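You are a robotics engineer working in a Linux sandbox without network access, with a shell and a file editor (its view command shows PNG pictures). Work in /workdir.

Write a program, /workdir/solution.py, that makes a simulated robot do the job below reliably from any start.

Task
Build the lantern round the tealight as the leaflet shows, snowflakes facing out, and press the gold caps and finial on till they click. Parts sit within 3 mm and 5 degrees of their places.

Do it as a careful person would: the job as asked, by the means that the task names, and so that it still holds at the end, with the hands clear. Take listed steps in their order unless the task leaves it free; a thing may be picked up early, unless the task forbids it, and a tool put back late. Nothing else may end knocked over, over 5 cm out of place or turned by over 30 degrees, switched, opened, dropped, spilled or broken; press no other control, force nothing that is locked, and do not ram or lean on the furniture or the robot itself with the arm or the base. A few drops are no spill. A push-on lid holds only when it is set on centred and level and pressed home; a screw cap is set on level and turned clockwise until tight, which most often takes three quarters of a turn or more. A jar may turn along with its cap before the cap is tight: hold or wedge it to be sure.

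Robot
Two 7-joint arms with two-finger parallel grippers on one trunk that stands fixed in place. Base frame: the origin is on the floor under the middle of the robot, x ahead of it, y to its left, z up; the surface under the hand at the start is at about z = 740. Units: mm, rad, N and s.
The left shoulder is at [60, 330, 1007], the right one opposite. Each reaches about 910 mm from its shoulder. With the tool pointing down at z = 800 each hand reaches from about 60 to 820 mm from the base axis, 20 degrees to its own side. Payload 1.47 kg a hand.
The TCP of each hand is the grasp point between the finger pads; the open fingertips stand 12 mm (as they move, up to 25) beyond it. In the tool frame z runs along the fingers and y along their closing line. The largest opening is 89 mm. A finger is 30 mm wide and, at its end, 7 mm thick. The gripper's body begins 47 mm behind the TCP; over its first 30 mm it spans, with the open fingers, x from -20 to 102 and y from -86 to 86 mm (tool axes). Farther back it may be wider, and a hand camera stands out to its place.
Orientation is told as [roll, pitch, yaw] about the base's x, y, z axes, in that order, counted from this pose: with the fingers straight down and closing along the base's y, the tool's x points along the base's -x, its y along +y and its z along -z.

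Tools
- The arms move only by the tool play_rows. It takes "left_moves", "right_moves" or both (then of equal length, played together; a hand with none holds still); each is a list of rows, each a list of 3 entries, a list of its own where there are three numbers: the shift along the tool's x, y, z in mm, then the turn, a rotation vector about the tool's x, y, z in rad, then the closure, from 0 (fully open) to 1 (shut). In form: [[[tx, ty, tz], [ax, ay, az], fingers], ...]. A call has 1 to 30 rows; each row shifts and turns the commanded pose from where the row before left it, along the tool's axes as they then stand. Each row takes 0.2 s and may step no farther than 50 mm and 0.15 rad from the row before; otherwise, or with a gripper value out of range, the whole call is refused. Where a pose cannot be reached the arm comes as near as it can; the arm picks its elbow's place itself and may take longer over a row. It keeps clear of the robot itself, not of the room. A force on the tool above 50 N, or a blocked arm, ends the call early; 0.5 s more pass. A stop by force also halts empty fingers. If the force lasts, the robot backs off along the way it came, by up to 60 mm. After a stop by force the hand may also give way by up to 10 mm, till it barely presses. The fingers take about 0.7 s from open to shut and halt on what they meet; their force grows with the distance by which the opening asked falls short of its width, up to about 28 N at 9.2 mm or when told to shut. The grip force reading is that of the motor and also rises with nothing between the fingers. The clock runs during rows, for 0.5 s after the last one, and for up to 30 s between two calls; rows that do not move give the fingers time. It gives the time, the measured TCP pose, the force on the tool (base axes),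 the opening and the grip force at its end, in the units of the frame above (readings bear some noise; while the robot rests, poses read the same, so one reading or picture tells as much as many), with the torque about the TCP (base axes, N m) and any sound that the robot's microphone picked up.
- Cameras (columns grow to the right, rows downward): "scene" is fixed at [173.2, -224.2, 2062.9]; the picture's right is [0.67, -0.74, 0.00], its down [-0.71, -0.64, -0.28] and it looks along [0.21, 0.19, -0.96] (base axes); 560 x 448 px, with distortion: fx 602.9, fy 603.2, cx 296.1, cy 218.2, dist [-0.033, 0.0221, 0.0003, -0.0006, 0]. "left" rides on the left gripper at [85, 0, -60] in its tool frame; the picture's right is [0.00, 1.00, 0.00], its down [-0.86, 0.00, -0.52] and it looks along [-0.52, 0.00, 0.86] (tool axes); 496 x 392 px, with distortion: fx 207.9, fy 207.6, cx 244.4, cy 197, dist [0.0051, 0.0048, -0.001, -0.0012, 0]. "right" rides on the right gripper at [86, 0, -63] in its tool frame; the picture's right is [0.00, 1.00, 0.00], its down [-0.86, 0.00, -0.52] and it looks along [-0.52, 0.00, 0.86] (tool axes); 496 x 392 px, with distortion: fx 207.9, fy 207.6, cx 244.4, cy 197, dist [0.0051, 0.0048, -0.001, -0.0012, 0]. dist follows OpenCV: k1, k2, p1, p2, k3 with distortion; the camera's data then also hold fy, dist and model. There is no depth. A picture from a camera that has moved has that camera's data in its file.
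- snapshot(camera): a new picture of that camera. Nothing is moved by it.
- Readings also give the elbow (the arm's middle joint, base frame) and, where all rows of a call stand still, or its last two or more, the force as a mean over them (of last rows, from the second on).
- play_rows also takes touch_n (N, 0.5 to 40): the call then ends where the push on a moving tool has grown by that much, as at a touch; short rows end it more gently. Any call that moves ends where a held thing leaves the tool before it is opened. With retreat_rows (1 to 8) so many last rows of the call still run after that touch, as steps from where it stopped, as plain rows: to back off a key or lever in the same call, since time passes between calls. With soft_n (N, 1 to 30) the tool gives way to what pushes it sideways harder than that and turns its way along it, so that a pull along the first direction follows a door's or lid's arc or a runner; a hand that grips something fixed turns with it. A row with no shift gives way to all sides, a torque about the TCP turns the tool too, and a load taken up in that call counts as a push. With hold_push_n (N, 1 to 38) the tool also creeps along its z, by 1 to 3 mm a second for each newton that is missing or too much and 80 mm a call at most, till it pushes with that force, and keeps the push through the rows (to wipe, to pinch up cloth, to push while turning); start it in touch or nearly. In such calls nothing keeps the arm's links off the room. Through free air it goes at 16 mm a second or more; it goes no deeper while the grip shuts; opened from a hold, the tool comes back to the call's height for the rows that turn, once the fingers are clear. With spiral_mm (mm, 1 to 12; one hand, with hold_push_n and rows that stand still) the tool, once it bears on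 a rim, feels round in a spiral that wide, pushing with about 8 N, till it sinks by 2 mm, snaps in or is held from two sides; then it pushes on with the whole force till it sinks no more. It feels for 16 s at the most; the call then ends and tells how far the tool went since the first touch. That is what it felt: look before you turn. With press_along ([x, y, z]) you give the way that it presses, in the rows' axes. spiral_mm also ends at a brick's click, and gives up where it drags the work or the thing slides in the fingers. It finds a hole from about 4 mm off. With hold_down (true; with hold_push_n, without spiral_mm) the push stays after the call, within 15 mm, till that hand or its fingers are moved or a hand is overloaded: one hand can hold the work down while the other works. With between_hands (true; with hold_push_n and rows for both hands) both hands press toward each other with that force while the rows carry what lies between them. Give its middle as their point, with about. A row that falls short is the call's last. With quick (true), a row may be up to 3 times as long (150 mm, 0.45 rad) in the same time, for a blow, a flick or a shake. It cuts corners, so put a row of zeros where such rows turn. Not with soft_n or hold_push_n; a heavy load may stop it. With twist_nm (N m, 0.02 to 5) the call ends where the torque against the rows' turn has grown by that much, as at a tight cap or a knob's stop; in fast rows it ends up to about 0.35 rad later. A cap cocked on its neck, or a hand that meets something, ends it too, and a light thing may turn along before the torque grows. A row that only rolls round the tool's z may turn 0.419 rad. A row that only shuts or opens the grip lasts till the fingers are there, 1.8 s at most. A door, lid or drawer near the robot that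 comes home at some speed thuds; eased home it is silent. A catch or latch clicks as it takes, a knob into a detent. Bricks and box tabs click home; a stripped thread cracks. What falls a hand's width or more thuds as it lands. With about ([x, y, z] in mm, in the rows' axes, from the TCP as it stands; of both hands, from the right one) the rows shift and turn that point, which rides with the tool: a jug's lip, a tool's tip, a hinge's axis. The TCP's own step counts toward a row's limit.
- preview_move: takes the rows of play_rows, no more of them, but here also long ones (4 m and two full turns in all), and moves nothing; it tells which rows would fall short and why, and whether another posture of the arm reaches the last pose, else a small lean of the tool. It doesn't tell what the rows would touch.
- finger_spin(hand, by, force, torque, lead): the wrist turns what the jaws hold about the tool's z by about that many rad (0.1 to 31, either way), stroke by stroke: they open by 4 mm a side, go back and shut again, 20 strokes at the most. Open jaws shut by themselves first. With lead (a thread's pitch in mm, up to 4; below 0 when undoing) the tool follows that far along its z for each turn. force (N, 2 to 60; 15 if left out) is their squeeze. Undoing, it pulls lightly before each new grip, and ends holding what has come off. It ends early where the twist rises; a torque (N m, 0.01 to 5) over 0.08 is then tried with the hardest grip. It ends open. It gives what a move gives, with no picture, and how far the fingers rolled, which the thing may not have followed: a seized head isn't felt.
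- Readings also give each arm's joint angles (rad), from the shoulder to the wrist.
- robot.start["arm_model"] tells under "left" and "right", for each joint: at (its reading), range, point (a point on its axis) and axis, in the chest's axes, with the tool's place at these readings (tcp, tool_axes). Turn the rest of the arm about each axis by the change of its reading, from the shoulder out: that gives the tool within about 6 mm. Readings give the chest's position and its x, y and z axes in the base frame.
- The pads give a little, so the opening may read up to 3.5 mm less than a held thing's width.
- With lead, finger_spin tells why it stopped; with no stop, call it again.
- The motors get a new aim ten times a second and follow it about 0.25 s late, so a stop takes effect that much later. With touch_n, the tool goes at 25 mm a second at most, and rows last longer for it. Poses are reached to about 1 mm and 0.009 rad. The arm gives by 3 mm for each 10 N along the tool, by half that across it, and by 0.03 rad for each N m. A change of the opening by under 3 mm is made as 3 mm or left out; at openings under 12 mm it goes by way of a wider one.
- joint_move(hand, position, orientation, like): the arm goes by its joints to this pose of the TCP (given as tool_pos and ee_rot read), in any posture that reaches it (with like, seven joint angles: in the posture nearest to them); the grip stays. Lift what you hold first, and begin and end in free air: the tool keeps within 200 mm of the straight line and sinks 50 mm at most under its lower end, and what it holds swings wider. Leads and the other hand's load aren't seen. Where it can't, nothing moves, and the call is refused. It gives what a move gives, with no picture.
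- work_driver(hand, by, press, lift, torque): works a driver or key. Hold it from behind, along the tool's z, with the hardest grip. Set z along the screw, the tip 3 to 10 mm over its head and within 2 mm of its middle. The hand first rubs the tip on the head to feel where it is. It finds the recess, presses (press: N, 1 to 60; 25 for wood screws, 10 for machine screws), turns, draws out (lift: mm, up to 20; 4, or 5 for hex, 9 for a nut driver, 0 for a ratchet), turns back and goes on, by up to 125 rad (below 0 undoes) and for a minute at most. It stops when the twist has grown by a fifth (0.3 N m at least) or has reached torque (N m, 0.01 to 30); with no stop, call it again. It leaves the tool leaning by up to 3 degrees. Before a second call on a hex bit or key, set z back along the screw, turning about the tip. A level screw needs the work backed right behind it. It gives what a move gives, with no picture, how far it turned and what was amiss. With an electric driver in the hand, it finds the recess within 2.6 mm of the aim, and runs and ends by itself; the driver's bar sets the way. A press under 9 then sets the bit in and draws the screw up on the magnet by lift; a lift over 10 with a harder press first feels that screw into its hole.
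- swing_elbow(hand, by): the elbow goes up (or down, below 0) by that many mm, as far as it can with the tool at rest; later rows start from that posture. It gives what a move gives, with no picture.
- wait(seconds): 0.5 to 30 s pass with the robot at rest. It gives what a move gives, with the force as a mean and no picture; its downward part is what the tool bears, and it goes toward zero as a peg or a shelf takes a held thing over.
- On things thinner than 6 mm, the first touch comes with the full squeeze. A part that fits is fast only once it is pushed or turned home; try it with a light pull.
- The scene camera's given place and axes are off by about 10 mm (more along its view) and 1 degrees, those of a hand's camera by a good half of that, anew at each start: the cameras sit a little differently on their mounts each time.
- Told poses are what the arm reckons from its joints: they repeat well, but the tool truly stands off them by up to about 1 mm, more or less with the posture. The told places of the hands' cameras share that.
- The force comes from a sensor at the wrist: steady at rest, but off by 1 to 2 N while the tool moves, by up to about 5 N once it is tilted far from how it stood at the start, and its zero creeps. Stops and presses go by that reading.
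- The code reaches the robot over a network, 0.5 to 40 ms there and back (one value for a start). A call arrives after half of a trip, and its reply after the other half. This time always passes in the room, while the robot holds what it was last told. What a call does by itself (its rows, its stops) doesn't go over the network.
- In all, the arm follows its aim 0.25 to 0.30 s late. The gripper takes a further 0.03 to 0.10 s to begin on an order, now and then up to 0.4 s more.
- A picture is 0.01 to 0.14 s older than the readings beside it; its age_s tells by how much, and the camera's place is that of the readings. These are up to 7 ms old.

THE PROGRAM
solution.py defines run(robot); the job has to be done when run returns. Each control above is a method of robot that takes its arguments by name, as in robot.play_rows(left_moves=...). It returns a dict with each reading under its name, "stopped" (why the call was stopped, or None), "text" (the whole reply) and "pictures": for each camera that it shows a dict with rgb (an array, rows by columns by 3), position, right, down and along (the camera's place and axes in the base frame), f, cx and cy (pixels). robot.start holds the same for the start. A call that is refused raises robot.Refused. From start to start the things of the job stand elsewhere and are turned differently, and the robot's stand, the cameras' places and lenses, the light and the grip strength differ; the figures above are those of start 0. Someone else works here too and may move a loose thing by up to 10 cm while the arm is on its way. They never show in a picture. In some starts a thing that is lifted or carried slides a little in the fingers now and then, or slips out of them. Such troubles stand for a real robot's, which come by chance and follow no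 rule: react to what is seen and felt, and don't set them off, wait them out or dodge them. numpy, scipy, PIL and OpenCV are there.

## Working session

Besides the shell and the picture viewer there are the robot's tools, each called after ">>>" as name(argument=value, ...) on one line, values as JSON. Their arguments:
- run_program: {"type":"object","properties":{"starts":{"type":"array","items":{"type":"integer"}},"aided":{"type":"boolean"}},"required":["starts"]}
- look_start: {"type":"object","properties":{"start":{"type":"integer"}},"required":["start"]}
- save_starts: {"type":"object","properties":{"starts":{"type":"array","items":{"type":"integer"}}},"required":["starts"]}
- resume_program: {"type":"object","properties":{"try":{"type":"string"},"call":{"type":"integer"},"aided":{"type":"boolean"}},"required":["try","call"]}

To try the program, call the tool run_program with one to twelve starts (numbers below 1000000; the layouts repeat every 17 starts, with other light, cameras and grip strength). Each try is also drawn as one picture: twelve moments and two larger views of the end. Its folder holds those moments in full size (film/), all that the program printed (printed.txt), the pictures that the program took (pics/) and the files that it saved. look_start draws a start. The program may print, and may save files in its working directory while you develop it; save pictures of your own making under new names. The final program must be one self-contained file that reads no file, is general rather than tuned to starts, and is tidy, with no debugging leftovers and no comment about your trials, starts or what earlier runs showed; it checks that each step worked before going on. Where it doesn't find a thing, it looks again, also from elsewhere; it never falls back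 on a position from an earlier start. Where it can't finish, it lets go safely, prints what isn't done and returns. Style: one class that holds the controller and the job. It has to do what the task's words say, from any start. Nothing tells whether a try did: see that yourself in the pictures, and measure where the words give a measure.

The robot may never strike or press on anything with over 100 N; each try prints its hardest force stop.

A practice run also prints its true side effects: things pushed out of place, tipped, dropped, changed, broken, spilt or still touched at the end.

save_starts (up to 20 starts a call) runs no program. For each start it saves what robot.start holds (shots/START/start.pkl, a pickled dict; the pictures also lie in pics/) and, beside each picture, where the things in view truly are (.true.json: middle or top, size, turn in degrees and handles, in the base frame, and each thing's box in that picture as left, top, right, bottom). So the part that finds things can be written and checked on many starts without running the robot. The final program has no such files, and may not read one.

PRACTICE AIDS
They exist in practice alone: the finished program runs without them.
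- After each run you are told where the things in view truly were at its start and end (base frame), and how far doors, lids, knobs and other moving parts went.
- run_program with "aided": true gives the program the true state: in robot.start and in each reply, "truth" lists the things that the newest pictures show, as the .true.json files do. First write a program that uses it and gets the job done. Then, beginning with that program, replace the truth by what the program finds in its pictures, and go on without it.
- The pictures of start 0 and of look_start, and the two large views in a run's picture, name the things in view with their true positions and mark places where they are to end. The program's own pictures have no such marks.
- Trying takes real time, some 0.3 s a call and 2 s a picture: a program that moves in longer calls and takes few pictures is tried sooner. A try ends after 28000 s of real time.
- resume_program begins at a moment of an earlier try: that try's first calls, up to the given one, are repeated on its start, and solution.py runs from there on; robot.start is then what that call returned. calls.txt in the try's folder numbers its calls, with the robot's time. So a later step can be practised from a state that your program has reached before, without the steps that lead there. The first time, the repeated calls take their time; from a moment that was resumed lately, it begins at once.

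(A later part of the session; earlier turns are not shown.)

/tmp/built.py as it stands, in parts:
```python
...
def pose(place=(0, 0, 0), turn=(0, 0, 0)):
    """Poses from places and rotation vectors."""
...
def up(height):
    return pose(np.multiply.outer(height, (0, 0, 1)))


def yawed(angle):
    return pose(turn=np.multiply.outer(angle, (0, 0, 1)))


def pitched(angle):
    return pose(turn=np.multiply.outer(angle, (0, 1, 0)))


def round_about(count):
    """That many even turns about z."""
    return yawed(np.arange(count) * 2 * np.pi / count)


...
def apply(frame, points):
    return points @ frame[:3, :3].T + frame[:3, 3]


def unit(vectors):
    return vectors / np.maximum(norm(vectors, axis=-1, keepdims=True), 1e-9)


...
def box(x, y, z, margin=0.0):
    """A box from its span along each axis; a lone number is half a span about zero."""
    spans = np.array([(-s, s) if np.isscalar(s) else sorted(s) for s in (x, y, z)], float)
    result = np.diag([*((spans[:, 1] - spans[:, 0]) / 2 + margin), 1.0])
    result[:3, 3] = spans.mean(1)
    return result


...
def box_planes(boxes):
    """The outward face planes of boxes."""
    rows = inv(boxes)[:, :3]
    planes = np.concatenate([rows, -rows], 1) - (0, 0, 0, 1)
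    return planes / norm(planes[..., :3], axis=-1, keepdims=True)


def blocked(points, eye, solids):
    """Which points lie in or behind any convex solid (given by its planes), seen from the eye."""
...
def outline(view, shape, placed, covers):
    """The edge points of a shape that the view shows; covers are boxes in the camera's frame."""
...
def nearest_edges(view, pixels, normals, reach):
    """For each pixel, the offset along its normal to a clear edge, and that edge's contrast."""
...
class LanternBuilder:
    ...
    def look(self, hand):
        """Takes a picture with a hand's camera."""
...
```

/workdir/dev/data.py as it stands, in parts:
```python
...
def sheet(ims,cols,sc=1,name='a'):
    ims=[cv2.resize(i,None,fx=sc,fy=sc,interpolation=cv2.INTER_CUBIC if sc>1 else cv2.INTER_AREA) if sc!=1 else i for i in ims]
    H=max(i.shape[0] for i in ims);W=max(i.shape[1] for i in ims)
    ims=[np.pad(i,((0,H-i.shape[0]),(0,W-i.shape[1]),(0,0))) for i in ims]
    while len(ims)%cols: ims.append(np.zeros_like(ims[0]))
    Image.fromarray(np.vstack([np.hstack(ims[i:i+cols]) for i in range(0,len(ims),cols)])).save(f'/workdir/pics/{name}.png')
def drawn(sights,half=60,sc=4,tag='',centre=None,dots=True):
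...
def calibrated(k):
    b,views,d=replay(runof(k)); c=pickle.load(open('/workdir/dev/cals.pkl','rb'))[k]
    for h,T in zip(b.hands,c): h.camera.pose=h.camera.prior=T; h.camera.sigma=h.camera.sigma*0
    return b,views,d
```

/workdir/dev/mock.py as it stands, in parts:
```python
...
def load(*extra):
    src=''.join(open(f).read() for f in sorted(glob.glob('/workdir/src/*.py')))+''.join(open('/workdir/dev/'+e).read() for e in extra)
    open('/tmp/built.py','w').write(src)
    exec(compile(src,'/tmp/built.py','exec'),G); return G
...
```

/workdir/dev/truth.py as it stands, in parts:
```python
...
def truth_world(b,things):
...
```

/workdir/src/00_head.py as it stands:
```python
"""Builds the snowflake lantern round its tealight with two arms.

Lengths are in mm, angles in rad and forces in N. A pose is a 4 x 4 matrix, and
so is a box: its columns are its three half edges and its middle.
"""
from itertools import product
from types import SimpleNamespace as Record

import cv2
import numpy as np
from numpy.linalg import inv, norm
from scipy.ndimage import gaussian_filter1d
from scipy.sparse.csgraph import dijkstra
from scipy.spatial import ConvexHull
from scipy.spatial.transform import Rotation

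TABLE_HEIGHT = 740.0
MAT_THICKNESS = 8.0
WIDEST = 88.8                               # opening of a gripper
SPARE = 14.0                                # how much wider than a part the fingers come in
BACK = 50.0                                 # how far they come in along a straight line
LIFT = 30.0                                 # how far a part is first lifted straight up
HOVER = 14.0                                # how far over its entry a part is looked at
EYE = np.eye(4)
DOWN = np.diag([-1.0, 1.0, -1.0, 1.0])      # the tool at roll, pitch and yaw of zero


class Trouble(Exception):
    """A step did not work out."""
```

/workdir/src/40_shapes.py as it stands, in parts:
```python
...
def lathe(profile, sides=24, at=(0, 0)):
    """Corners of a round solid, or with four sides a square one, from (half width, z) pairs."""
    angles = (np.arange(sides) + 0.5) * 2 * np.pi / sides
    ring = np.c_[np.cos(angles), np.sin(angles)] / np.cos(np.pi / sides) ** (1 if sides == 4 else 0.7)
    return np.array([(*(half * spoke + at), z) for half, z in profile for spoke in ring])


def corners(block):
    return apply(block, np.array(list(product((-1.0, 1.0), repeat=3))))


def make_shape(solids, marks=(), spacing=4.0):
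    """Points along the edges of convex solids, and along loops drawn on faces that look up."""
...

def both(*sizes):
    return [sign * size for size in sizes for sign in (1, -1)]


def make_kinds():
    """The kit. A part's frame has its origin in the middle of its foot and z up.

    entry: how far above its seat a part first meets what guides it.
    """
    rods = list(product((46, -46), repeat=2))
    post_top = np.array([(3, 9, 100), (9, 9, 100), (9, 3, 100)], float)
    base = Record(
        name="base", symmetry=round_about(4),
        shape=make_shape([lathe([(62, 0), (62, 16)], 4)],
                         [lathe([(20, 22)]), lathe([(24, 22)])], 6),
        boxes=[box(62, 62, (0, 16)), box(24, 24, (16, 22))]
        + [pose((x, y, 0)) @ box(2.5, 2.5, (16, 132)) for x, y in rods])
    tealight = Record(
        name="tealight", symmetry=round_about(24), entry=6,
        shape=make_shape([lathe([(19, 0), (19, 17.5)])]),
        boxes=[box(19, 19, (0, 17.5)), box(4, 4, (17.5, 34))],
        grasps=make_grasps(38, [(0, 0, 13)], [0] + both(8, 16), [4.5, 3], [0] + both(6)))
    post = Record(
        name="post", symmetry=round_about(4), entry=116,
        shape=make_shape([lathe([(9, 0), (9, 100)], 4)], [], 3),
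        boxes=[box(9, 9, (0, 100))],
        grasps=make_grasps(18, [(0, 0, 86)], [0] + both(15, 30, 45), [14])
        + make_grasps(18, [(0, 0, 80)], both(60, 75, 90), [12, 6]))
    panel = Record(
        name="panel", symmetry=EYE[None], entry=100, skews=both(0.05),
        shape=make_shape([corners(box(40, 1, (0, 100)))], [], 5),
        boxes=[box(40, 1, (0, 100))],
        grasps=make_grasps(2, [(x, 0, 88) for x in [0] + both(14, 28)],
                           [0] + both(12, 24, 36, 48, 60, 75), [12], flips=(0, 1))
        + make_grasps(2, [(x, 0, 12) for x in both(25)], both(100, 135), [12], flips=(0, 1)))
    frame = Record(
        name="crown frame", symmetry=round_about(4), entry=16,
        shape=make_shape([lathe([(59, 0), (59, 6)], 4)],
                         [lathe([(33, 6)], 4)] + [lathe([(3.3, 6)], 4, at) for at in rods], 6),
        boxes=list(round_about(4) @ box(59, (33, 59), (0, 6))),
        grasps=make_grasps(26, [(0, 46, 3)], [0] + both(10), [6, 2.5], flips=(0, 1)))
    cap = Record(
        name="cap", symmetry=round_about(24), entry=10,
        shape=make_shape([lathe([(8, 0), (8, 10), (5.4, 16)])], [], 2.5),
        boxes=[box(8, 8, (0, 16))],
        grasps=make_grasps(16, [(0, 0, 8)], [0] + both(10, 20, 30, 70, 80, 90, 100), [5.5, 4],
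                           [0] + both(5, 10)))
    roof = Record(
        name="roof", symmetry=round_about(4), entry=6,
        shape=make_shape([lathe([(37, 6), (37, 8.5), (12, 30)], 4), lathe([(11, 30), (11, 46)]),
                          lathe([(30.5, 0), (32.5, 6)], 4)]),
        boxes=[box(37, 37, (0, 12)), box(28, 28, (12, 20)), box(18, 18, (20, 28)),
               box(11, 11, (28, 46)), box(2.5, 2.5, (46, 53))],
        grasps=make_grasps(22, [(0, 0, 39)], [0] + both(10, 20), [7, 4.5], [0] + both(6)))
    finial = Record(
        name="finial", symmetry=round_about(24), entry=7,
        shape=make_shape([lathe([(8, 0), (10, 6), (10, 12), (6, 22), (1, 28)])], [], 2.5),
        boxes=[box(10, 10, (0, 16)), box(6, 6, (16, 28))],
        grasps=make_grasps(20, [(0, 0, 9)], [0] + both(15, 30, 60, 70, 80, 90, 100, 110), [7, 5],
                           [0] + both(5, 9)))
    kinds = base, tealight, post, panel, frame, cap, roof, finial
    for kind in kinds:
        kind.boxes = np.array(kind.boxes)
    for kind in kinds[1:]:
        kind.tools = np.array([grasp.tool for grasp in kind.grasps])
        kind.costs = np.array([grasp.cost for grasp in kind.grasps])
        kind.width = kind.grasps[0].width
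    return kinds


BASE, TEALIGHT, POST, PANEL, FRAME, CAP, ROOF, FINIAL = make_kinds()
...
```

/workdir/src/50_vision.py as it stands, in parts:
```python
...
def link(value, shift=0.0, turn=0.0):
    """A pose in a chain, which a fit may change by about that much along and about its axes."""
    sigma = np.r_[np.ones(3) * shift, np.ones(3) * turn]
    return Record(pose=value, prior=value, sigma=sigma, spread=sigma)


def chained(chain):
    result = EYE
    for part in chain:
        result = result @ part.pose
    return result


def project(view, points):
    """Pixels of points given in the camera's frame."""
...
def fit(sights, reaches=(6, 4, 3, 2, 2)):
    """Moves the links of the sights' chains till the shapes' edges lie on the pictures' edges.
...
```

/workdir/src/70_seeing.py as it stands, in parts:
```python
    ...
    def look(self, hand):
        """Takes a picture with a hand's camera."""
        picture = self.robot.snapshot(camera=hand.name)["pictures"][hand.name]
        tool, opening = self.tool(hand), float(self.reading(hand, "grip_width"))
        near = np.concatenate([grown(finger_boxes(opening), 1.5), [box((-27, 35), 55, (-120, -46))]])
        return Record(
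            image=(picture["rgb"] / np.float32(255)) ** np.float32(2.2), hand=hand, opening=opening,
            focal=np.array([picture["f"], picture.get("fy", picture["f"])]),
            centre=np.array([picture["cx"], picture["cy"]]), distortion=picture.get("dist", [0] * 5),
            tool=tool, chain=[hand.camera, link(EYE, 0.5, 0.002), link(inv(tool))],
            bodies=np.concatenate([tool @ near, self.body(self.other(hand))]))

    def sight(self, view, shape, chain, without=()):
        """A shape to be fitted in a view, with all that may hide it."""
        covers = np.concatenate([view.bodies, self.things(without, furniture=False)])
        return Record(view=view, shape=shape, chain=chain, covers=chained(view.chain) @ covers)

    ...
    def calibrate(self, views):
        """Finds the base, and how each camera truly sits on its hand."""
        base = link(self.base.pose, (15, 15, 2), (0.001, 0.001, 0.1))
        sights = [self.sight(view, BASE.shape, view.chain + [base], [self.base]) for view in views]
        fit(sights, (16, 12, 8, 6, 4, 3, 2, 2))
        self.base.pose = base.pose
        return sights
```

```bash
cd /workdir; python - <<'E'
p='src/00_head.py'; s=open(p).read()
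s=s.replace("EYE = np.eye(4)\n",'''CELL = 2.5                                  # grid of the colour maps
HIDDEN, OTHER, BLUE, WOOD, GOLD, GREEN, GREY, LIGHT = range(8)
EYE = np.eye(4)
''')
open(p,'w').write(s)

p='src/40_shapes.py'; s=open(p).read()
s=s.replace('''def both(*sizes):''','''def probes(colours, inside, outside=(), turns=1):
    """Points that show one of the colours if a part is there, and points that should not."""
    result = []
    for points, weight in ((inside, 1.0), (outside, -0.8)):
        points = [apply(turn, np.array(point, float)) for point in points for turn in round_about(turns)]
        result += [(colours, point, weight / len(points)) for point in points]
    return result


def both(*sizes):''')
s=s.replace('''        name="base", symmetry=round_about(4),
''','''        name="base", symmetry=round_about(4), rests=round_about(36)[:9],
        probes=probes([WOOD], [(54, 54, 16), (54, 0, 16), (34, 0, 16), (8, 8, 16)],
                      [(72, y, 16) for y in (-45, 0, 45)], 4),
''')
s=s.replace('''        name="tealight", symmetry=round_about(24), entry=6,
''','''        name="tealight", symmetry=round_about(24), entry=6, rests=EYE[None],
        probes=probes([LIGHT], [(13, 0, 16)], [(29, 0, 16)], 8) + probes([GOLD, WOOD], [(0, 0, 24)]),
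''')
s=s.replace('''        name="post", symmetry=round_about(4), entry=116,
''','''        name="post", symmetry=round_about(4), entry=116, rests=round_about(12)[:3],
        probes=probes([GREY], [(5, 5, z) for z in (16, 48, 80)], [(20, 0, z) for z in (16, 48, 80)], 4),
''')
s=s.replace('''        name="panel", symmetry=EYE[None], entry=100, skews=both(0.05),
''','''        name="panel", symmetry=EYE[None], entry=100, rests=round_about(36)[:18],
        probes=probes([GREEN, GREY], list(product((-32, 0, 32), [0], (24, 48, 80))),
                      list(product((-32, 0, 32), (-12, 12), (24, 48, 80)))),
''')
s=s.replace('''        name="crown frame", symmetry=round_about(4), entry=16,
''','''        name="crown frame", symmetry=round_about(4), entry=16, rests=up(6) @ round_about(36)[:9],
        probes=probes([WOOD], [(52, y, 6) for y in (-30, 0, 30)] + [(54, 54, 6), (39, 0, 6)],
                      [(20, 20, 6), (20, 0, 6), (68, 40, 6), (68, -40, 6)], 4),
''')
s=s.replace('''        name="cap", symmetry=round_about(24), entry=10,
''','''        name="cap", symmetry=round_about(24), entry=10, rests=EYE[None],
        probes=probes([GOLD], [(3, 0, 4)], [(22, 0, 4)], 8),
''')
s=s.replace('''        name="roof", symmetry=round_about(4), entry=6,
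''','''        name="roof", symmetry=round_about(4), entry=6, rests=round_about(24)[:6],
        probes=probes([GREEN], [(31, 31, 8), (25, 0, 16), (5, 0, 40)],
                      [(46, 20, 8), (46, -20, 8), (32, 0, 40)], 4),
''')
s=s.replace("    post_top = np.array([(3, 9, 100), (9, 9, 100), (9, 3, 100)], float)\n","")
s=s.replace('''        kind.boxes = np.array(kind.boxes)
''','''        kind.boxes = np.array(kind.boxes)
        kind.middle = (kind.shape.points.min(0) + kind.shape.points.max(0)) / 2
''')
open(p,'w').write(s)

p='src/50_vision.py'; s=open(p).read()
s+='''
def world_chain(view):
    """The links from a view's camera to the base frame; the told pose may be a little off."""
    return [view.hand.camera, link(EYE, 0.5, 0.002), link(inv(view.tool))]


def support(sights):
    """The share of the shown edge points at which the pictures have an edge."""
    found = np.concatenate([sight.support for sight in sights])
    return found.sum() / (len(found) + 4)


# ---------------------------------------------------------------- colours

def table_colour(views):
    """The colour of the bright, plain table top in these views."""
    pixels = np.concatenate([view.image[:230:3, ::3].reshape(-1, 3) for view in views])
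    logs = np.log(pixels + 1e-3)
    level = logs.mean(1)
    plain = abs(logs - level[:, None]).max(1) < 0.3
    return np.median(pixels[plain & (level > np.percentile(level, 60))], 0)


def colours_of(view):
    """A colour class for each pixel; those behind the robot are hidden."""
    if view.colours is None:
        red, green, blue = cv2.split(cv2.GaussianBlur(view.image, (0, 0), 0.7) / view.hand.white + 0.004)
        warm, cold = np.log(red / green), np.log(blue / green)
        plain = (abs(warm) < 0.2) & (abs(cold) < 0.2)
        classes = np.select(
            [plain & (green > 0.58), plain, (warm < -0.25) & (cold > 0.28), warm < -0.35,
             (warm > 0.05) & (cold < -0.85), (warm > 0.12) & (cold < -0.25)],
            [LIGHT, GREY, BLUE, GREEN, GOLD, WOOD], OTHER).astype(np.uint8)
        rows, columns = np.mgrid[2:classes.shape[0]:4, 2:classes.shape[1]:4]
        rays = np.c_[(np.c_[columns.ravel(), rows.ravel()] - view.centre) / view.focal, np.ones(rows.size)]
        bodies = box_planes(chained(world_chain(view)) @ view.bodies)
        hidden = blocked(400 * rays, np.zeros(3), bodies).reshape(rows.shape).astype(np.uint8)
        hidden = cv2.resize(cv2.dilate(hidden, None), classes.shape[::-1], interpolation=cv2.INTER_NEAREST)
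        view.colours = np.where(hidden, HIDDEN, classes).astype(np.uint8)
    return view.colours


def votes(views, points):
    """For each colour class and each of a grid of points, the share of the views that see it there."""
    counts = np.zeros((8,) + points.shape[:2], np.float32)
    for view in views:
        seen = apply(chained(world_chain(view)), points)
        pixels = np.where(seen[..., 2:] > 20, project(view, seen), -9).astype(np.float32)
        classes = cv2.remap(colours_of(view), pixels, None, cv2.INTER_NEAREST, borderValue=HIDDEN)
        counts += classes == np.arange(8)[:, None, None]
    return counts / (counts[1:].sum(0) + 0.5)


class ColourMaps(dict):
    """Colour votes over a level rectangle, worked out for each height that is asked for."""

    def __init__(self, views, middle, half):
        self.views = views
        axes = [np.arange(m - h, m + h, CELL) for m, h in zip(middle, half)]
        self.grid = np.stack(np.meshgrid(*axes, [0.0], indexing="ij"), -1)[:, :, 0]

    def __missing__(self, height):
        self[height] = votes(self.views, self.grid + (0, 0, height))
        return self[height]

    def peaks(self, kind, rests, ground, count, spacing):
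        """The poses at which a part's probes agree best with the colours, and their scores."""
        scores = np.zeros((len(rests),) + self.grid.shape[:2], np.float32)
        for (score, rest), (colours, point, weight) in product(zip(scores, rests), kind.probes):
            x, y, z = apply(rest, point)
            layer = self[4 * round((ground + z) / 4)][colours].sum(0)
            score += weight * cv2.warpAffine(
                layer, np.float32([[1, 0, -y / CELL], [0, 1, -x / CELL]]), layer.shape[::-1])
        best, found = scores.max(0), []
        while len(found) < count and best.max() > 0.1:
            at = np.unravel_index(best.argmax(), best.shape)
            rest = rests[scores[:, at[0], at[1]].argmax()]
            found.append((pose(self.grid[at] + (0, 0, ground)) @ rest, best[at]))
            best[norm(self.grid - self.grid[at], axis=2) < spacing] = 0
        return found

'''
open(p,'w').write(s)

p='src/70_seeing.py'; s=open(p).read()
s=s.replace('''            tool=tool, chain=[hand.camera, link(EYE, 0.5, 0.002), link(inv(tool))],
            bodies=''','''            tool=tool, colours=None, bodies=''')
s=s.replace("covers=chained(view.chain) @ covers)","covers=chained(world_chain(view)) @ covers)")
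s=s.replace("view.chain + [base]","world_chain(view) + [base]")
open(p,'w').write(s)
E
cd dev; cat > t.py <<'E'
from data import *
import time
globals().update(load('truth.py'))
for k in range(17):
    b,views,d=calibrated(k); truth_world(b,d['truth']); B=b.base.pose
    for h in b.hands: h.white=table_colour([v for v in views[:8] if v.hand is h])
    t=time.time(); M=ColourMaps(views,B[:2,3]+(-41,0),(168+70,339+70)); out=''
    for kind,n,sp in ((BASE,1,60),(TEALIGHT,1,30),(POST,4,20),(PANEL,4,42),(FRAME,1,60),(ROOF,1,50),(CAP,5,16)):
        tr=np.array([apply(p.pose,p.kind.middle)[:2] for p in b.parts if p.kind is kind or (kind is CAP and p.kind is FINIAL)])
        out+=' | '+kind.name[:3]
        for T,sc in M.peaks(kind,kind.rests,748,n+1,sp):
            e=norm(tr-T[:2,3],axis=1).min(); out+=' %.2f'%sc+('/%.0f'%e if e<12 else 'X')
    print(k,'%.0fs'%(time.time()-t),out,flush=True)
E
python t.py
```

```text
0 2s  | bas 0.91/4 0.61X | tea 1.78/2 1.13X | pos 0.61/2 0.59/6 0.57/2 0.56/5 0.52X | pan 0.59/4 0.54X 0.52/7 0.51X 0.49X | cro 0.93/1 0.68X | roo 0.75/5 0.47X | cap 0.94/2 0.90/8 0.90/2 0.83/4 0.80/0 0.44X
1 2s  | bas 0.93/4 0.62X | tea 1.74/2 1.16X | pos 0.74X 0.63/4 0.58/6 0.57X 0.52/6 | pan 0.55/4 0.53X 0.52X 0.49/1 0.47X | cro 0.92/2 0.68X | roo 0.75/5 0.43X | cap 0.93/7 0.79/2 0.72/3 0.68/4 0.61/4 0.35X
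2 2s  | bas 0.92/4 0.63X | tea 1.76/2 1.14X | pos 0.66X 0.63/2 0.61/2 0.59/5 0.57/2 | pan 0.56/2 0.54X 0.51X 0.50X 0.49X | cro 0.94/1 0.68X | roo 0.76/4 0.44X | cap 0.81/8 0.75/4 0.71/4 0.69/4 0.65/3 0.29X
3 2s  | bas 0.91/4 0.58X | tea 1.80/2 1.14X | pos 0.64/1 0.62/5 0.59/4 0.59X 0.58X | pan 0.62X 0.58X 0.57X 0.56X 0.56X | cro 0.86/3 0.68X | roo 0.76/4 0.45X | cap 0.86/2 0.85/2 0.83/8 0.81/3 0.46/2 0.43X
4 1s  | bas 0.92/4 0.63X | tea 1.78/1 1.15X | pos 0.64/2 0.62/2 0.61/5 0.60/4 0.55X | pan 0.57/2 0.55/6 0.53X 0.50/7 0.48X | cro 0.94/1 0.70X | roo 0.77/4 0.42X | cap 0.90/6 0.85/4 0.84/0 0.84/2 0.73/2 0.56/12
5 1s  | bas 0.88/1 0.53X | tea 1.71/1 1.13X | pos 0.62/4 0.62/2 0.61/2 0.60/4 0.51X | pan 0.57/4 0.55/2 0.54X 0.50X 0.50X | cro 0.80/1 0.69X | roo 0.74/4 0.45X | cap 0.92/2 0.88/2 0.88/0 0.73/2 0.73/3 0.28X
6 1s  | bas 0.88/4 0.51X | tea 1.80/1 1.17X | pos 0.62/2 0.61/4 0.61X 0.57/2 0.57/6 | pan 0.53/6 0.53X 0.48X 0.48X 0.47X | cro 0.75/0 0.67X | roo 0.75/4 0.45X | cap 0.85/6 0.79/2 0.75/4 0.75/1 0.70/3 0.44X
7 1s  | bas 0.93/4 0.64X | tea 1.86/2 1.14X | pos 0.64/4 0.61X 0.60/1 0.56/4 0.54/2 | pan 0.57/4 0.52X 0.47/1 0.47/7 0.47X | cro 0.95/2 0.69X | roo 0.76/4 0.43X | cap 0.95/2 0.79/2 0.75/2 0.73/2 0.70/1 0.43X
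8 1s  | bas 0.91/4 0.61X | tea 1.48/2 1.15X | pos 0.59/5 0.58X 0.58/2 0.55/2 0.54/4 | pan 0.54X 0.52/4 0.51X 0.49/7 0.49X | cro 0.90/2 0.69X | roo 0.75/4 0.44X | cap 0.86/2 0.84/1 0.81/2 0.80/4 0.73/2 0.33X
9 1s  | bas 0.93/1 0.63X | tea 1.78/1 1.18X | pos 0.63/2 0.61/4 0.59/2 0.56X 0.56/4 | pan 0.51X 0.50/4 0.48/4 0.45/4 0.43X | cro 0.94/2 0.73X | roo 0.77/4 0.43X | cap 0.92/8 0.81/1 0.70/1 0.58/5 0.56/2 0.43/9
10 1s  | bas 0.92/4 0.57X | tea 1.81/2 1.15X | pos 0.64X 0.61/4 0.56/2 0.53/2 0.53/4 | pan 0.58X 0.54/7 0.52X 0.49X 0.47X | cro 0.87/2 0.69X | roo 0.79/4 0.47X | cap 0.91/2 0.87/2 0.86/2 0.85/9 0.76/0 0.35X
11 1s  | bas 0.92/4 0.63X | tea 1.81/3 1.14X | pos 0.61/2 0.59/4 0.59/2 0.59/4 0.56X | pan 0.55/2 0.52X 0.50/2 0.47/6 0.45X | cro 0.94/4 0.70X | roo 0.79/5 0.45X | cap 0.88/11 0.87/3 0.87/2 0.80/2 0.79/2 0.76/8
12 1s  | bas 0.91/1 0.58X | tea 1.72/0 1.14X | pos 0.64/2 0.62X 0.59/1 0.57/6 0.55/2 | pan 0.58X 0.54/1 0.51/2 0.51X 0.51/1 | cro 0.90/2 0.71X | roo 0.78/2 0.47X | cap 0.88/5 0.80/2 0.76/4 0.68/2 0.60/5 0.33X
13 1s  | bas 0.94/4 0.66X | tea 1.84/1 1.14X | pos 0.66/2 0.63X 0.59/4 0.59/1 0.53/4 | pan 0.53X 0.50/7 0.48X 0.47X 0.47/4 | cro 0.93/2 0.72X | roo 0.74/5 0.45X | cap 0.91/4 0.74/3 0.70/2 0.69/5 0.64/4 0.38X
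14 1s  | bas 0.90/4 0.62X | tea 1.74/0 1.14X | pos 0.59X 0.58X 0.58X 0.58X 0.57X | pan 0.61X 0.58X 0.58X 0.57X 0.56X | cro 0.87/2 0.67X | roo 0.77/4 0.45X | cap 0.92/2 0.88/0 0.87/2 0.77/6 0.76/2 0.41X
15 1s  | bas 0.92/4 0.64X | tea 1.76/0 1.14X | pos 0.67/2 0.64X 0.62/2 0.61/4 0.56/2 | pan 0.56X 0.54/4 0.52/4 0.51X 0.49X | cro 0.94/2 0.68X | roo 0.75/4 0.43X | cap 0.91/1 0.87/2 0.84/8 0.81/4 0.63/4 0.49X
16 1s  | bas 0.91/4 0.63X | tea 1.80/3 1.15X | pos 0.64X 0.62/2 0.58/4 0.58/2 0.55/12 | pan 0.59X 0.56/1 0.52/4 0.50X 0.49X | cro 0.96/4 0.68X | roo 0.79/4 0.46X | cap 0.91/3 0.88/0 0.88/8 0.83/2 0.69/1 0.34X
```

```bash
cd /workdir; python - <<'E'
p='src/50_vision.py'; s=open(p).read()
s=s.replace('''    def peaks(self, kind, rests, ground, count, spacing):
        """The poses at which a part's probes agree best with the colours, and their scores."""
''','''    def peaks(self, kind, rests, ground, count, spacing, allowed=True):
        """The poses at which a part's probes agree best with the colours, and their scores."""
''').replace('''        best, found = scores.max(0), []
''','''        scores = gaussian_filter(scores, (0, 1, 1))
        best, found = scores.max(0) * allowed, []
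''')
open(p,'w').write(s)
p='src/00_head.py'; s=open(p).read()
s=s.replace("import gaussian_filter1d","import gaussian_filter, gaussian_filter1d")
open(p,'w').write(s)
p='src/70_seeing.py'; s=open(p).read()
s+='''    def refine(self, part, views, shift, turn, reaches=(6, 4, 3, 2, 2)):
        """Fits a part that no hand holds; returns its pose as the last view has it, and the sights."""
        middle = pose(apply(part.pose, part.kind.middle))
        chain = [link(middle, shift, turn), link(inv(middle) @ part.pose)]
        sights = [self.sight(view, part.kind.shape, world_chain(view) + chain, [part]) for view in views]
        fit(sights, reaches)
        return views[-1].tool @ chained(sights[-1].chain[1:]), sights

'''
open(p,'w').write(s)
E
cd dev; cat > t.py <<'E'
from data import *
import time
globals().update(load('truth.py'))
for k in range(17):
    b,views,d=calibrated(k); truth_world(b,d['truth']); B=b.base.pose; T0=b.parts; b.parts=[b.base]; b.holders=b.holders[:0]
    for h in b.hands: h.white=table_colour([v for v in views[:8] if v.hand is h])
    t=time.time(); M=ColourMaps(views,B[:2,3]+(-41,0),(168+70,339+70)); out=''
    on=(abs(M.grid[...,:2]-B[:2,3]-(-41,0))<(163,335)).all(-1)
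    for kind,n,sp in ((TEALIGHT,1,30),(POST,4,20),(PANEL,4,42),(FRAME,1,60),(ROOF,1,50)):
        tr=np.array([apply(p.pose,p.kind.middle)[:2] for p in T0 if p.kind is kind])
        out+=' | '+kind.name[:3]
        for T,sc in M.peaks(kind,kind.rests,748,n+1,sp,on):
            P,S=b.refine(Record(kind=kind,pose=T),views,(5,5,3 if kind is FRAME else 0.3),(0.06,0.06,0.15) if kind is FRAME else (0.003,0.003,0.15))
            e=norm(tr-apply(P,kind.middle)[:2],axis=1).min(); out+=' %.0f:%.0f'%(sc*100,support(S)*100)+('/%.1f'%e if e<12 else 'X')
    print(k,'%.0fs'%(time.time()-t),out,flush=True)
E
python t.py
```

```text
0 3s  | tea 154:82/0.4 109:28X | pos 55:65/1.7 52:78/0.3 52:62/1.8 51:58/1.6 32:55X | pan 45:73/0.7 44:68/0.5 38:75/0.8 36:59X 35:53X | cro 90:93/0.5 65:0X | roo 72:77/1.2 28:35X
1 3s  | tea 154:79/0.3 110:28X | pos 58:61/3.9 52:63/3.9 47:76/0.9 47:65/2.3 32:60X | pan 45:70/0.6 41:72/1.2 39:54X 36:52X 35:45X | cro 89:91/0.9 65:91X | roo 72:73/1.3 38:32X
2 3s  | tea 153:77/0.5 110:16X | pos 56:60/0.4 56:67/1.1 52:89/0.2 52:64/0.7 28:57X | pan 45:70/0.3 40:71/0.6 37:76/0.6 36:60X 35:52X | cro 91:92/0.7 65:0X | roo 73:78/1.2 33:41X
3 3s  | tea 157:76/0.1 109:30X | pos 58:67/2.3 54:57/2.5 54:62/2.2 51:76/0.5 30:43X | pan 43:69/0.4 38:65/0.7 37:72/0.4 34:58X 32:46X | cro 82:85/0.7 65:0X | roo 72:74/1.1 31:30X
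4 3s  | tea 156:79/0.1 110:19X | pos 60:56/2.1 55:62/1.3 53:79/0.2 52:81/0.1 25:60X | pan 45:68/0.6 44:66/1.5 41:51X 37:68/0.7 36:49X | cro 91:89/0.1 66:0X | roo 75:74/0.7 32:33X
5 3s  | tea 152:83/0.5 109:27X | pos 56:72/1.4 55:62/0.2 55:61/1.0 54:86/0.1 28:60X | pan 45:73/1.0 45:71/0.4 37:56X 36:45X 36:74/0.4 | cro 76:90/0.7 66:0X | roo 72:80/1.7 30:29X
6 3s  | tea 160:82/0.5 110:28X | pos 57:81/0.7 55:87/2.7 51:64/1.3 51:70/2.1 31:51X | pan 43:72/0.9 40:56X 37:67/1.4 36:77/0.9 35:52X | cro 71:89/0.1 64:0X | roo 72:79/0.7 30:31X
7 3s  | tea 163:83/1.4 110:24X | pos 58:64/2.6 54:59/1.7 51:65/1.5 50:70/0.7 31:50X | pan 45:72/1.1 40:74/1.6 39:72/0.7 38:48X 37:72/0.7 | cro 91:92/0.8 66:0X | roo 73:77/0.5 36:28X
8 3s  | tea 125:74/1.2 111:24X | pos 54:63/1.0 53:65/3.8 50:62/3.0 50:62/0.4 30:53X | pan 43:69/1.5 41:71/1.7 40:66/1.9 39:57X 38:51X | cro 87:91/1.1 65:0X | roo 73:78/1.0 30:38X
9 3s  | tea 145:72/1.7 113:17X | pos 57:52/2.8 56:64/0.6 54:75/1.0 47:65/1.5 20:55X | pan 43:73/1.8 41:67/1.5 39:71/2.6 34:52X 33:66/1.2 | cro 92:87/1.8 69:0X | roo 75:70/1.7 32:23X
10 3s  | tea 161:82/0.6 111:25X | pos 57:58/2.1 49:78/0.8 48:75/1.6 46:67/2.8 37:59X | pan 43:75/1.0 39:48X 36:76/1.3 34:72/1.1 33:65/0.4 | cro 83:91/0.8 65:0X | roo 76:79/0.8 36:31X
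11 3s  | tea 160:84/1.1 111:17X | pos 56:65/0.4 53:81/0.8 51:72/2.3 49:84/0.8 25:54X | pan 46:77/1.1 41:77/1.1 39:74/1.2 34:55X 34:71/0.4 | cro 91:92/0.6 67:0X | roo 76:77/1.4 34:33X
12 3s  | tea 147:80/0.7 110:20X | pos 58:55/1.7 54:62/0.8 52:67/3.3 50:68/0.9 35:57X | pan 44:69/0.9 42:74/1.2 41:52X 40:67/1.1 37:54X | cro 86:90/0.8 67:0X | roo 75:76/0.7 29:34X
13 3s  | tea 159:78/0.3 110:24X | pos 59:59/1.2 54:63/1.0 52:66/1.2 50:65/0.3 27:51X | pan 42:69/0.4 38:70/0.4 37:66/1.1 37:46X 35:55X | cro 90:88/0.9 67:0X | roo 72:73/2.1 36:32X
14 3s  | tea 150:78/0.7 109:20X | pos 53:69/2.0 50:83/0.3 50:78/0.4 49:77/0.6 37:43X | pan 44:70/0.5 41:73/0.7 40:68/0.5 34:71/1.1 33:37X | cro 83:89/0.3 64:0X | roo 74:79/1.7 30:29X
15 3s  | tea 156:85/0.4 111:37X | pos 57:82/2.4 56:65/1.8 53:86/0.5 52:65/0.5 29:55X | pan 44:71/0.7 44:75/1.2 37:63X 35:49X 35:76/1.3 | cro 90:91/0.8 64:0X | roo 73:79/1.7 33:36X
16 4s  | tea 158:83/0.5 110:25X | pos 58:62/1.9 51:78/0.8 50:72/2.0 50:79/0.6 39:62X | pan 46:75/1.2 41:73/1.3 41:47X 40:72/1.5 34:60/0.2 | cro 93:92/0.6 65:0X | roo 76:80/1.4 34:32X
```

```bash
cd /workdir/dev; cat >> data.py <<'E'
def oldviews(run):
    b,_,d=calibrated(0); out=[]
    for s in pickle.load(open(glob.glob(f'/workdir/runs/{run}*')[0]+'/shots.pkl','rb')):
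        if s['cam']=='scene': out.append(None); continue
        b.state=s['read']; b.robot.pic=s['pic']; v=b.look(b.hands[s['cam']=='right']); v.rgb=s['pic']['rgb']; out.append(v)
    return b,out,d
E
cat > t.py <<'E'
from data import *
globals().update(load('truth.py'))
b,V,d=oldviews('004'); truth_world(b,d['truth'])
def crop(v,P,half=30,sc=6):
    c=np.round(project(v,apply(chained(world_chain(v)),np.array(P,float)))).astype(int)
    im=np.pad((255*v.image.clip(0,1)**(0.7/2.2)).astype(np.uint8),((half,half),(half,half),(0,0)))[c[1]:c[1]+2*half,c[0]:c[0]+2*half]
    return cv2.resize(im,None,fx=sc,fy=sc,interpolation=cv2.INTER_CUBIC)
ims=[crop(V[28],(405,115,848)),crop(V[29],(405,115,848)),crop(V[16],(451,-303,758)),crop(V[17],(451,-303,758)),crop(V[16],(395,-305,756)),crop(V[18],(341,-117,748)),crop(V[14],(605,-310,785)),crop(V[12],(605,-310,785))]
sheet(ims,4)
E
python t.py
```

```text
(no output)
```

View /workdir/pics/a.png

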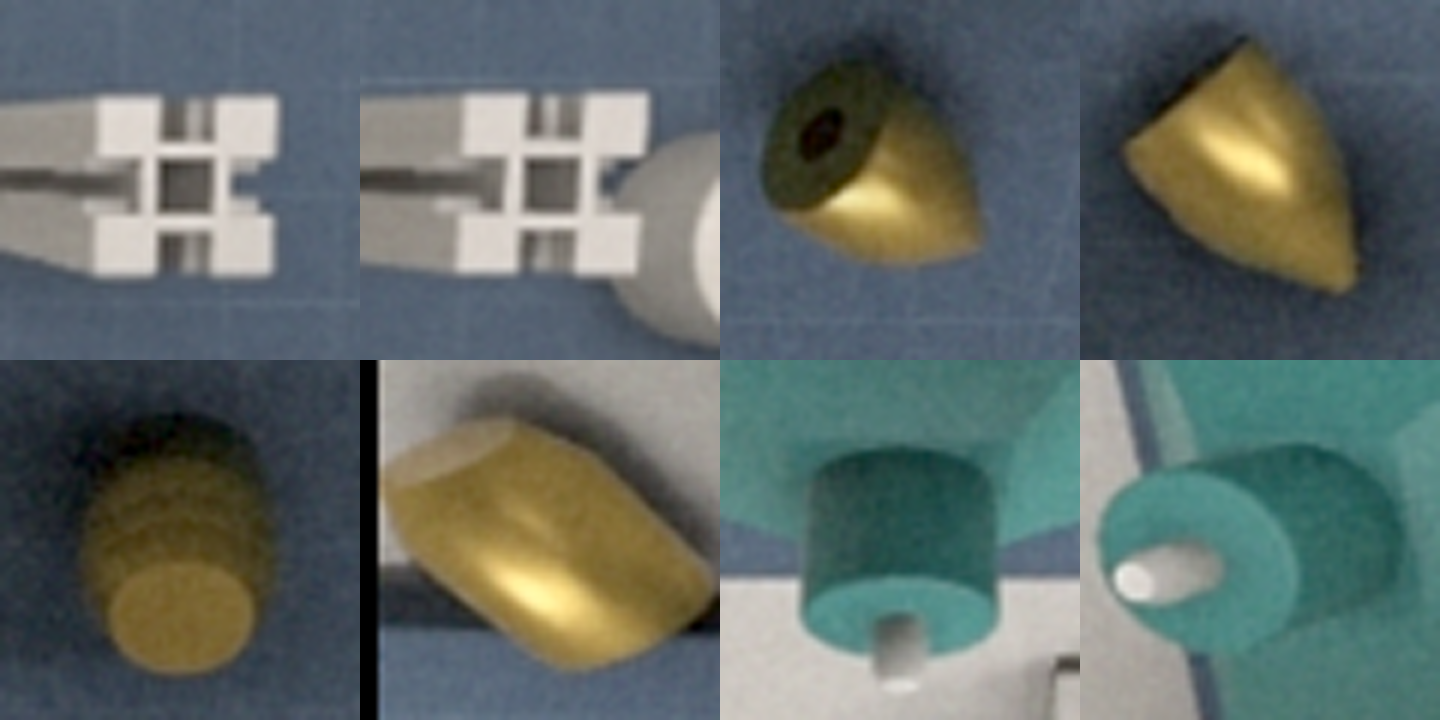

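```bash
cd /workdir; python - <<'E'
p='src/40_shapes.py'; s=open(p).read()
s=s.replace('''        shape=make_shape([lathe([(9, 0), (9, 100)], 4)], [], 3),
''','''        shape=make_shape([apply(turn, rib) for turn in round_about(4)] + [corners(box(4.5, 4.5, (0, 100)))],
                         [lathe([(2.9, 100)], 4)], 4),
''').replace('''    base = Record(
''','''    rib = np.vstack([lathe([(3.75, 0), (3.75, 92)], 4, (5.25, 5.25)), lathe([(3, 100)], 4, (6, 6))])
    base = Record(
''')
s=s.replace('''        probes=probes([GREEN, GREY], list(product((-32, 0, 32), [0], (24, 48, 80))),
                      list(product((-32, 0, 32), (-12, 12), (24, 48, 80)))),
''','''        probes=probes([GREEN, GREY], face, beside) + probes([GREEN], face * 2, beside),
''').replace('''    base = Record(
''','''    face, beside = (list(product((-32, 0, 32), y, (24, 48, 80))) for y in ([0], [-14, 14]))
    base = Record(
''')
s=s.replace("probes([GREEN], face * 2, beside)","probes([GREEN], face, beside)")
open(p,'w').write(s)
E
cd dev; cat > t.py <<'E'
from data import *
globals().update(load('truth.py'))
b,V,d=oldviews('004'); truth_world(b,d['truth'])
def prof(kind,near,views,P,head):
    part=min([p for p in b.parts if p.kind is kind],key=lambda p:norm(p.pose[:3,3]-near))
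    best=None
    for a in head:
        c=apply(part.pose,kind.middle); q=Record(kind=kind,pose=pose(c)@yawed(a)@pitched(np.pi/2)@pose(-kind.middle)) if a is not None else part
        b.parts=[p for p in b.parts if p is not part]
        T,S=b.refine(q,views,(3,3,1),(0.03,0.03,0.3)); sc=support(S)
        if best is None or sc>best[0]: best=(sc,T,a)
    part.pose=best[1]; print(kind.name,best[0],best[2],apply(best[1],kind.middle),best[1][:3,2])
    P=np.array(P,float)
    for it in range(6):
        kind.shape=make_shape([lathe(P)],[],1.5); part.pose,S=b.refine(part,views,(3,3,1),(0.03,0.03,0.3),(3,2,2))
        Z=[];R=[]
        for s in S:
            T=chained(s.chain); sh=outline(s.view,s.shape,T,s.covers); p=s.shape.points[sh]; al=s.shape.along[sh]
            uv=project(s.view,apply(T,p)); n=unit(project(s.view,apply(T,p+0.1*al))-uv)[:,::-1]*(1,-1)
            off,c=nearest_edges(s.view,uv,n,2); g=((project(s.view,apply(T,p+0.1*unit(p*(1,1,0))))-uv)*n).sum(1)/0.1
            ok=(c>0.03)&(abs(g)>0.7*abs(g).max())&(abs(al[:,2])>0.3); Z+=list(p[ok,2]); R+=list(off[ok]/g[ok])
        Z=np.array(Z);R=np.array(R); A=np.stack([np.interp(Z,P[:,1],e) for e in np.eye(len(P))],1)
        P[:,0]+=np.linalg.solve(A.T@A+np.eye(len(P)),A.T@R)
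    print(P.T,support(S),apply(part.pose,kind.middle),part.pose[:3,2]); return [drawn([s],30,6) for s in S]
H=np.arange(12)*np.pi/6
ims=prof(FINIAL,(451,-303,758),[V[16],V[17]],[(9,0),(10,5),(9.6,10),(8.2,15),(6,20),(3.6,24),(1,28)],H)
ims+=prof(CAP,(395,-305,748),[V[16],V[17]],[(8,0),(8,6),(7.9,10),(6.8,13),(5.4,16)],[None])
sheet(ims,4)
E
python t.py
```

```text
finial 0.568 0.5235987755982988 [ 451.51 -302.35  758.43] [ 0.77  0.64 -0.02]
[[ 9.25  9.75  9.58  8.98  6.13  3.89  1.58]
 [ 0.    5.   10.   15.   20.   24.   28.  ]] 0.714975845410628 [ 451.15 -302.49  759.18] [ 0.76  0.65 -0.02]
cap 0.8230088495575221 None [ 395.59 -304.55  756.56] [ 0.02 -0.    1.  ]
[[ 7.62  8.17  7.44  4.17  5.45]
 [ 0.    6.   10.   13.   16.  ]] 0.7637795275590551 [ 395.75 -304.53  756.38] [ 0.   -0.01  1.  ]
```

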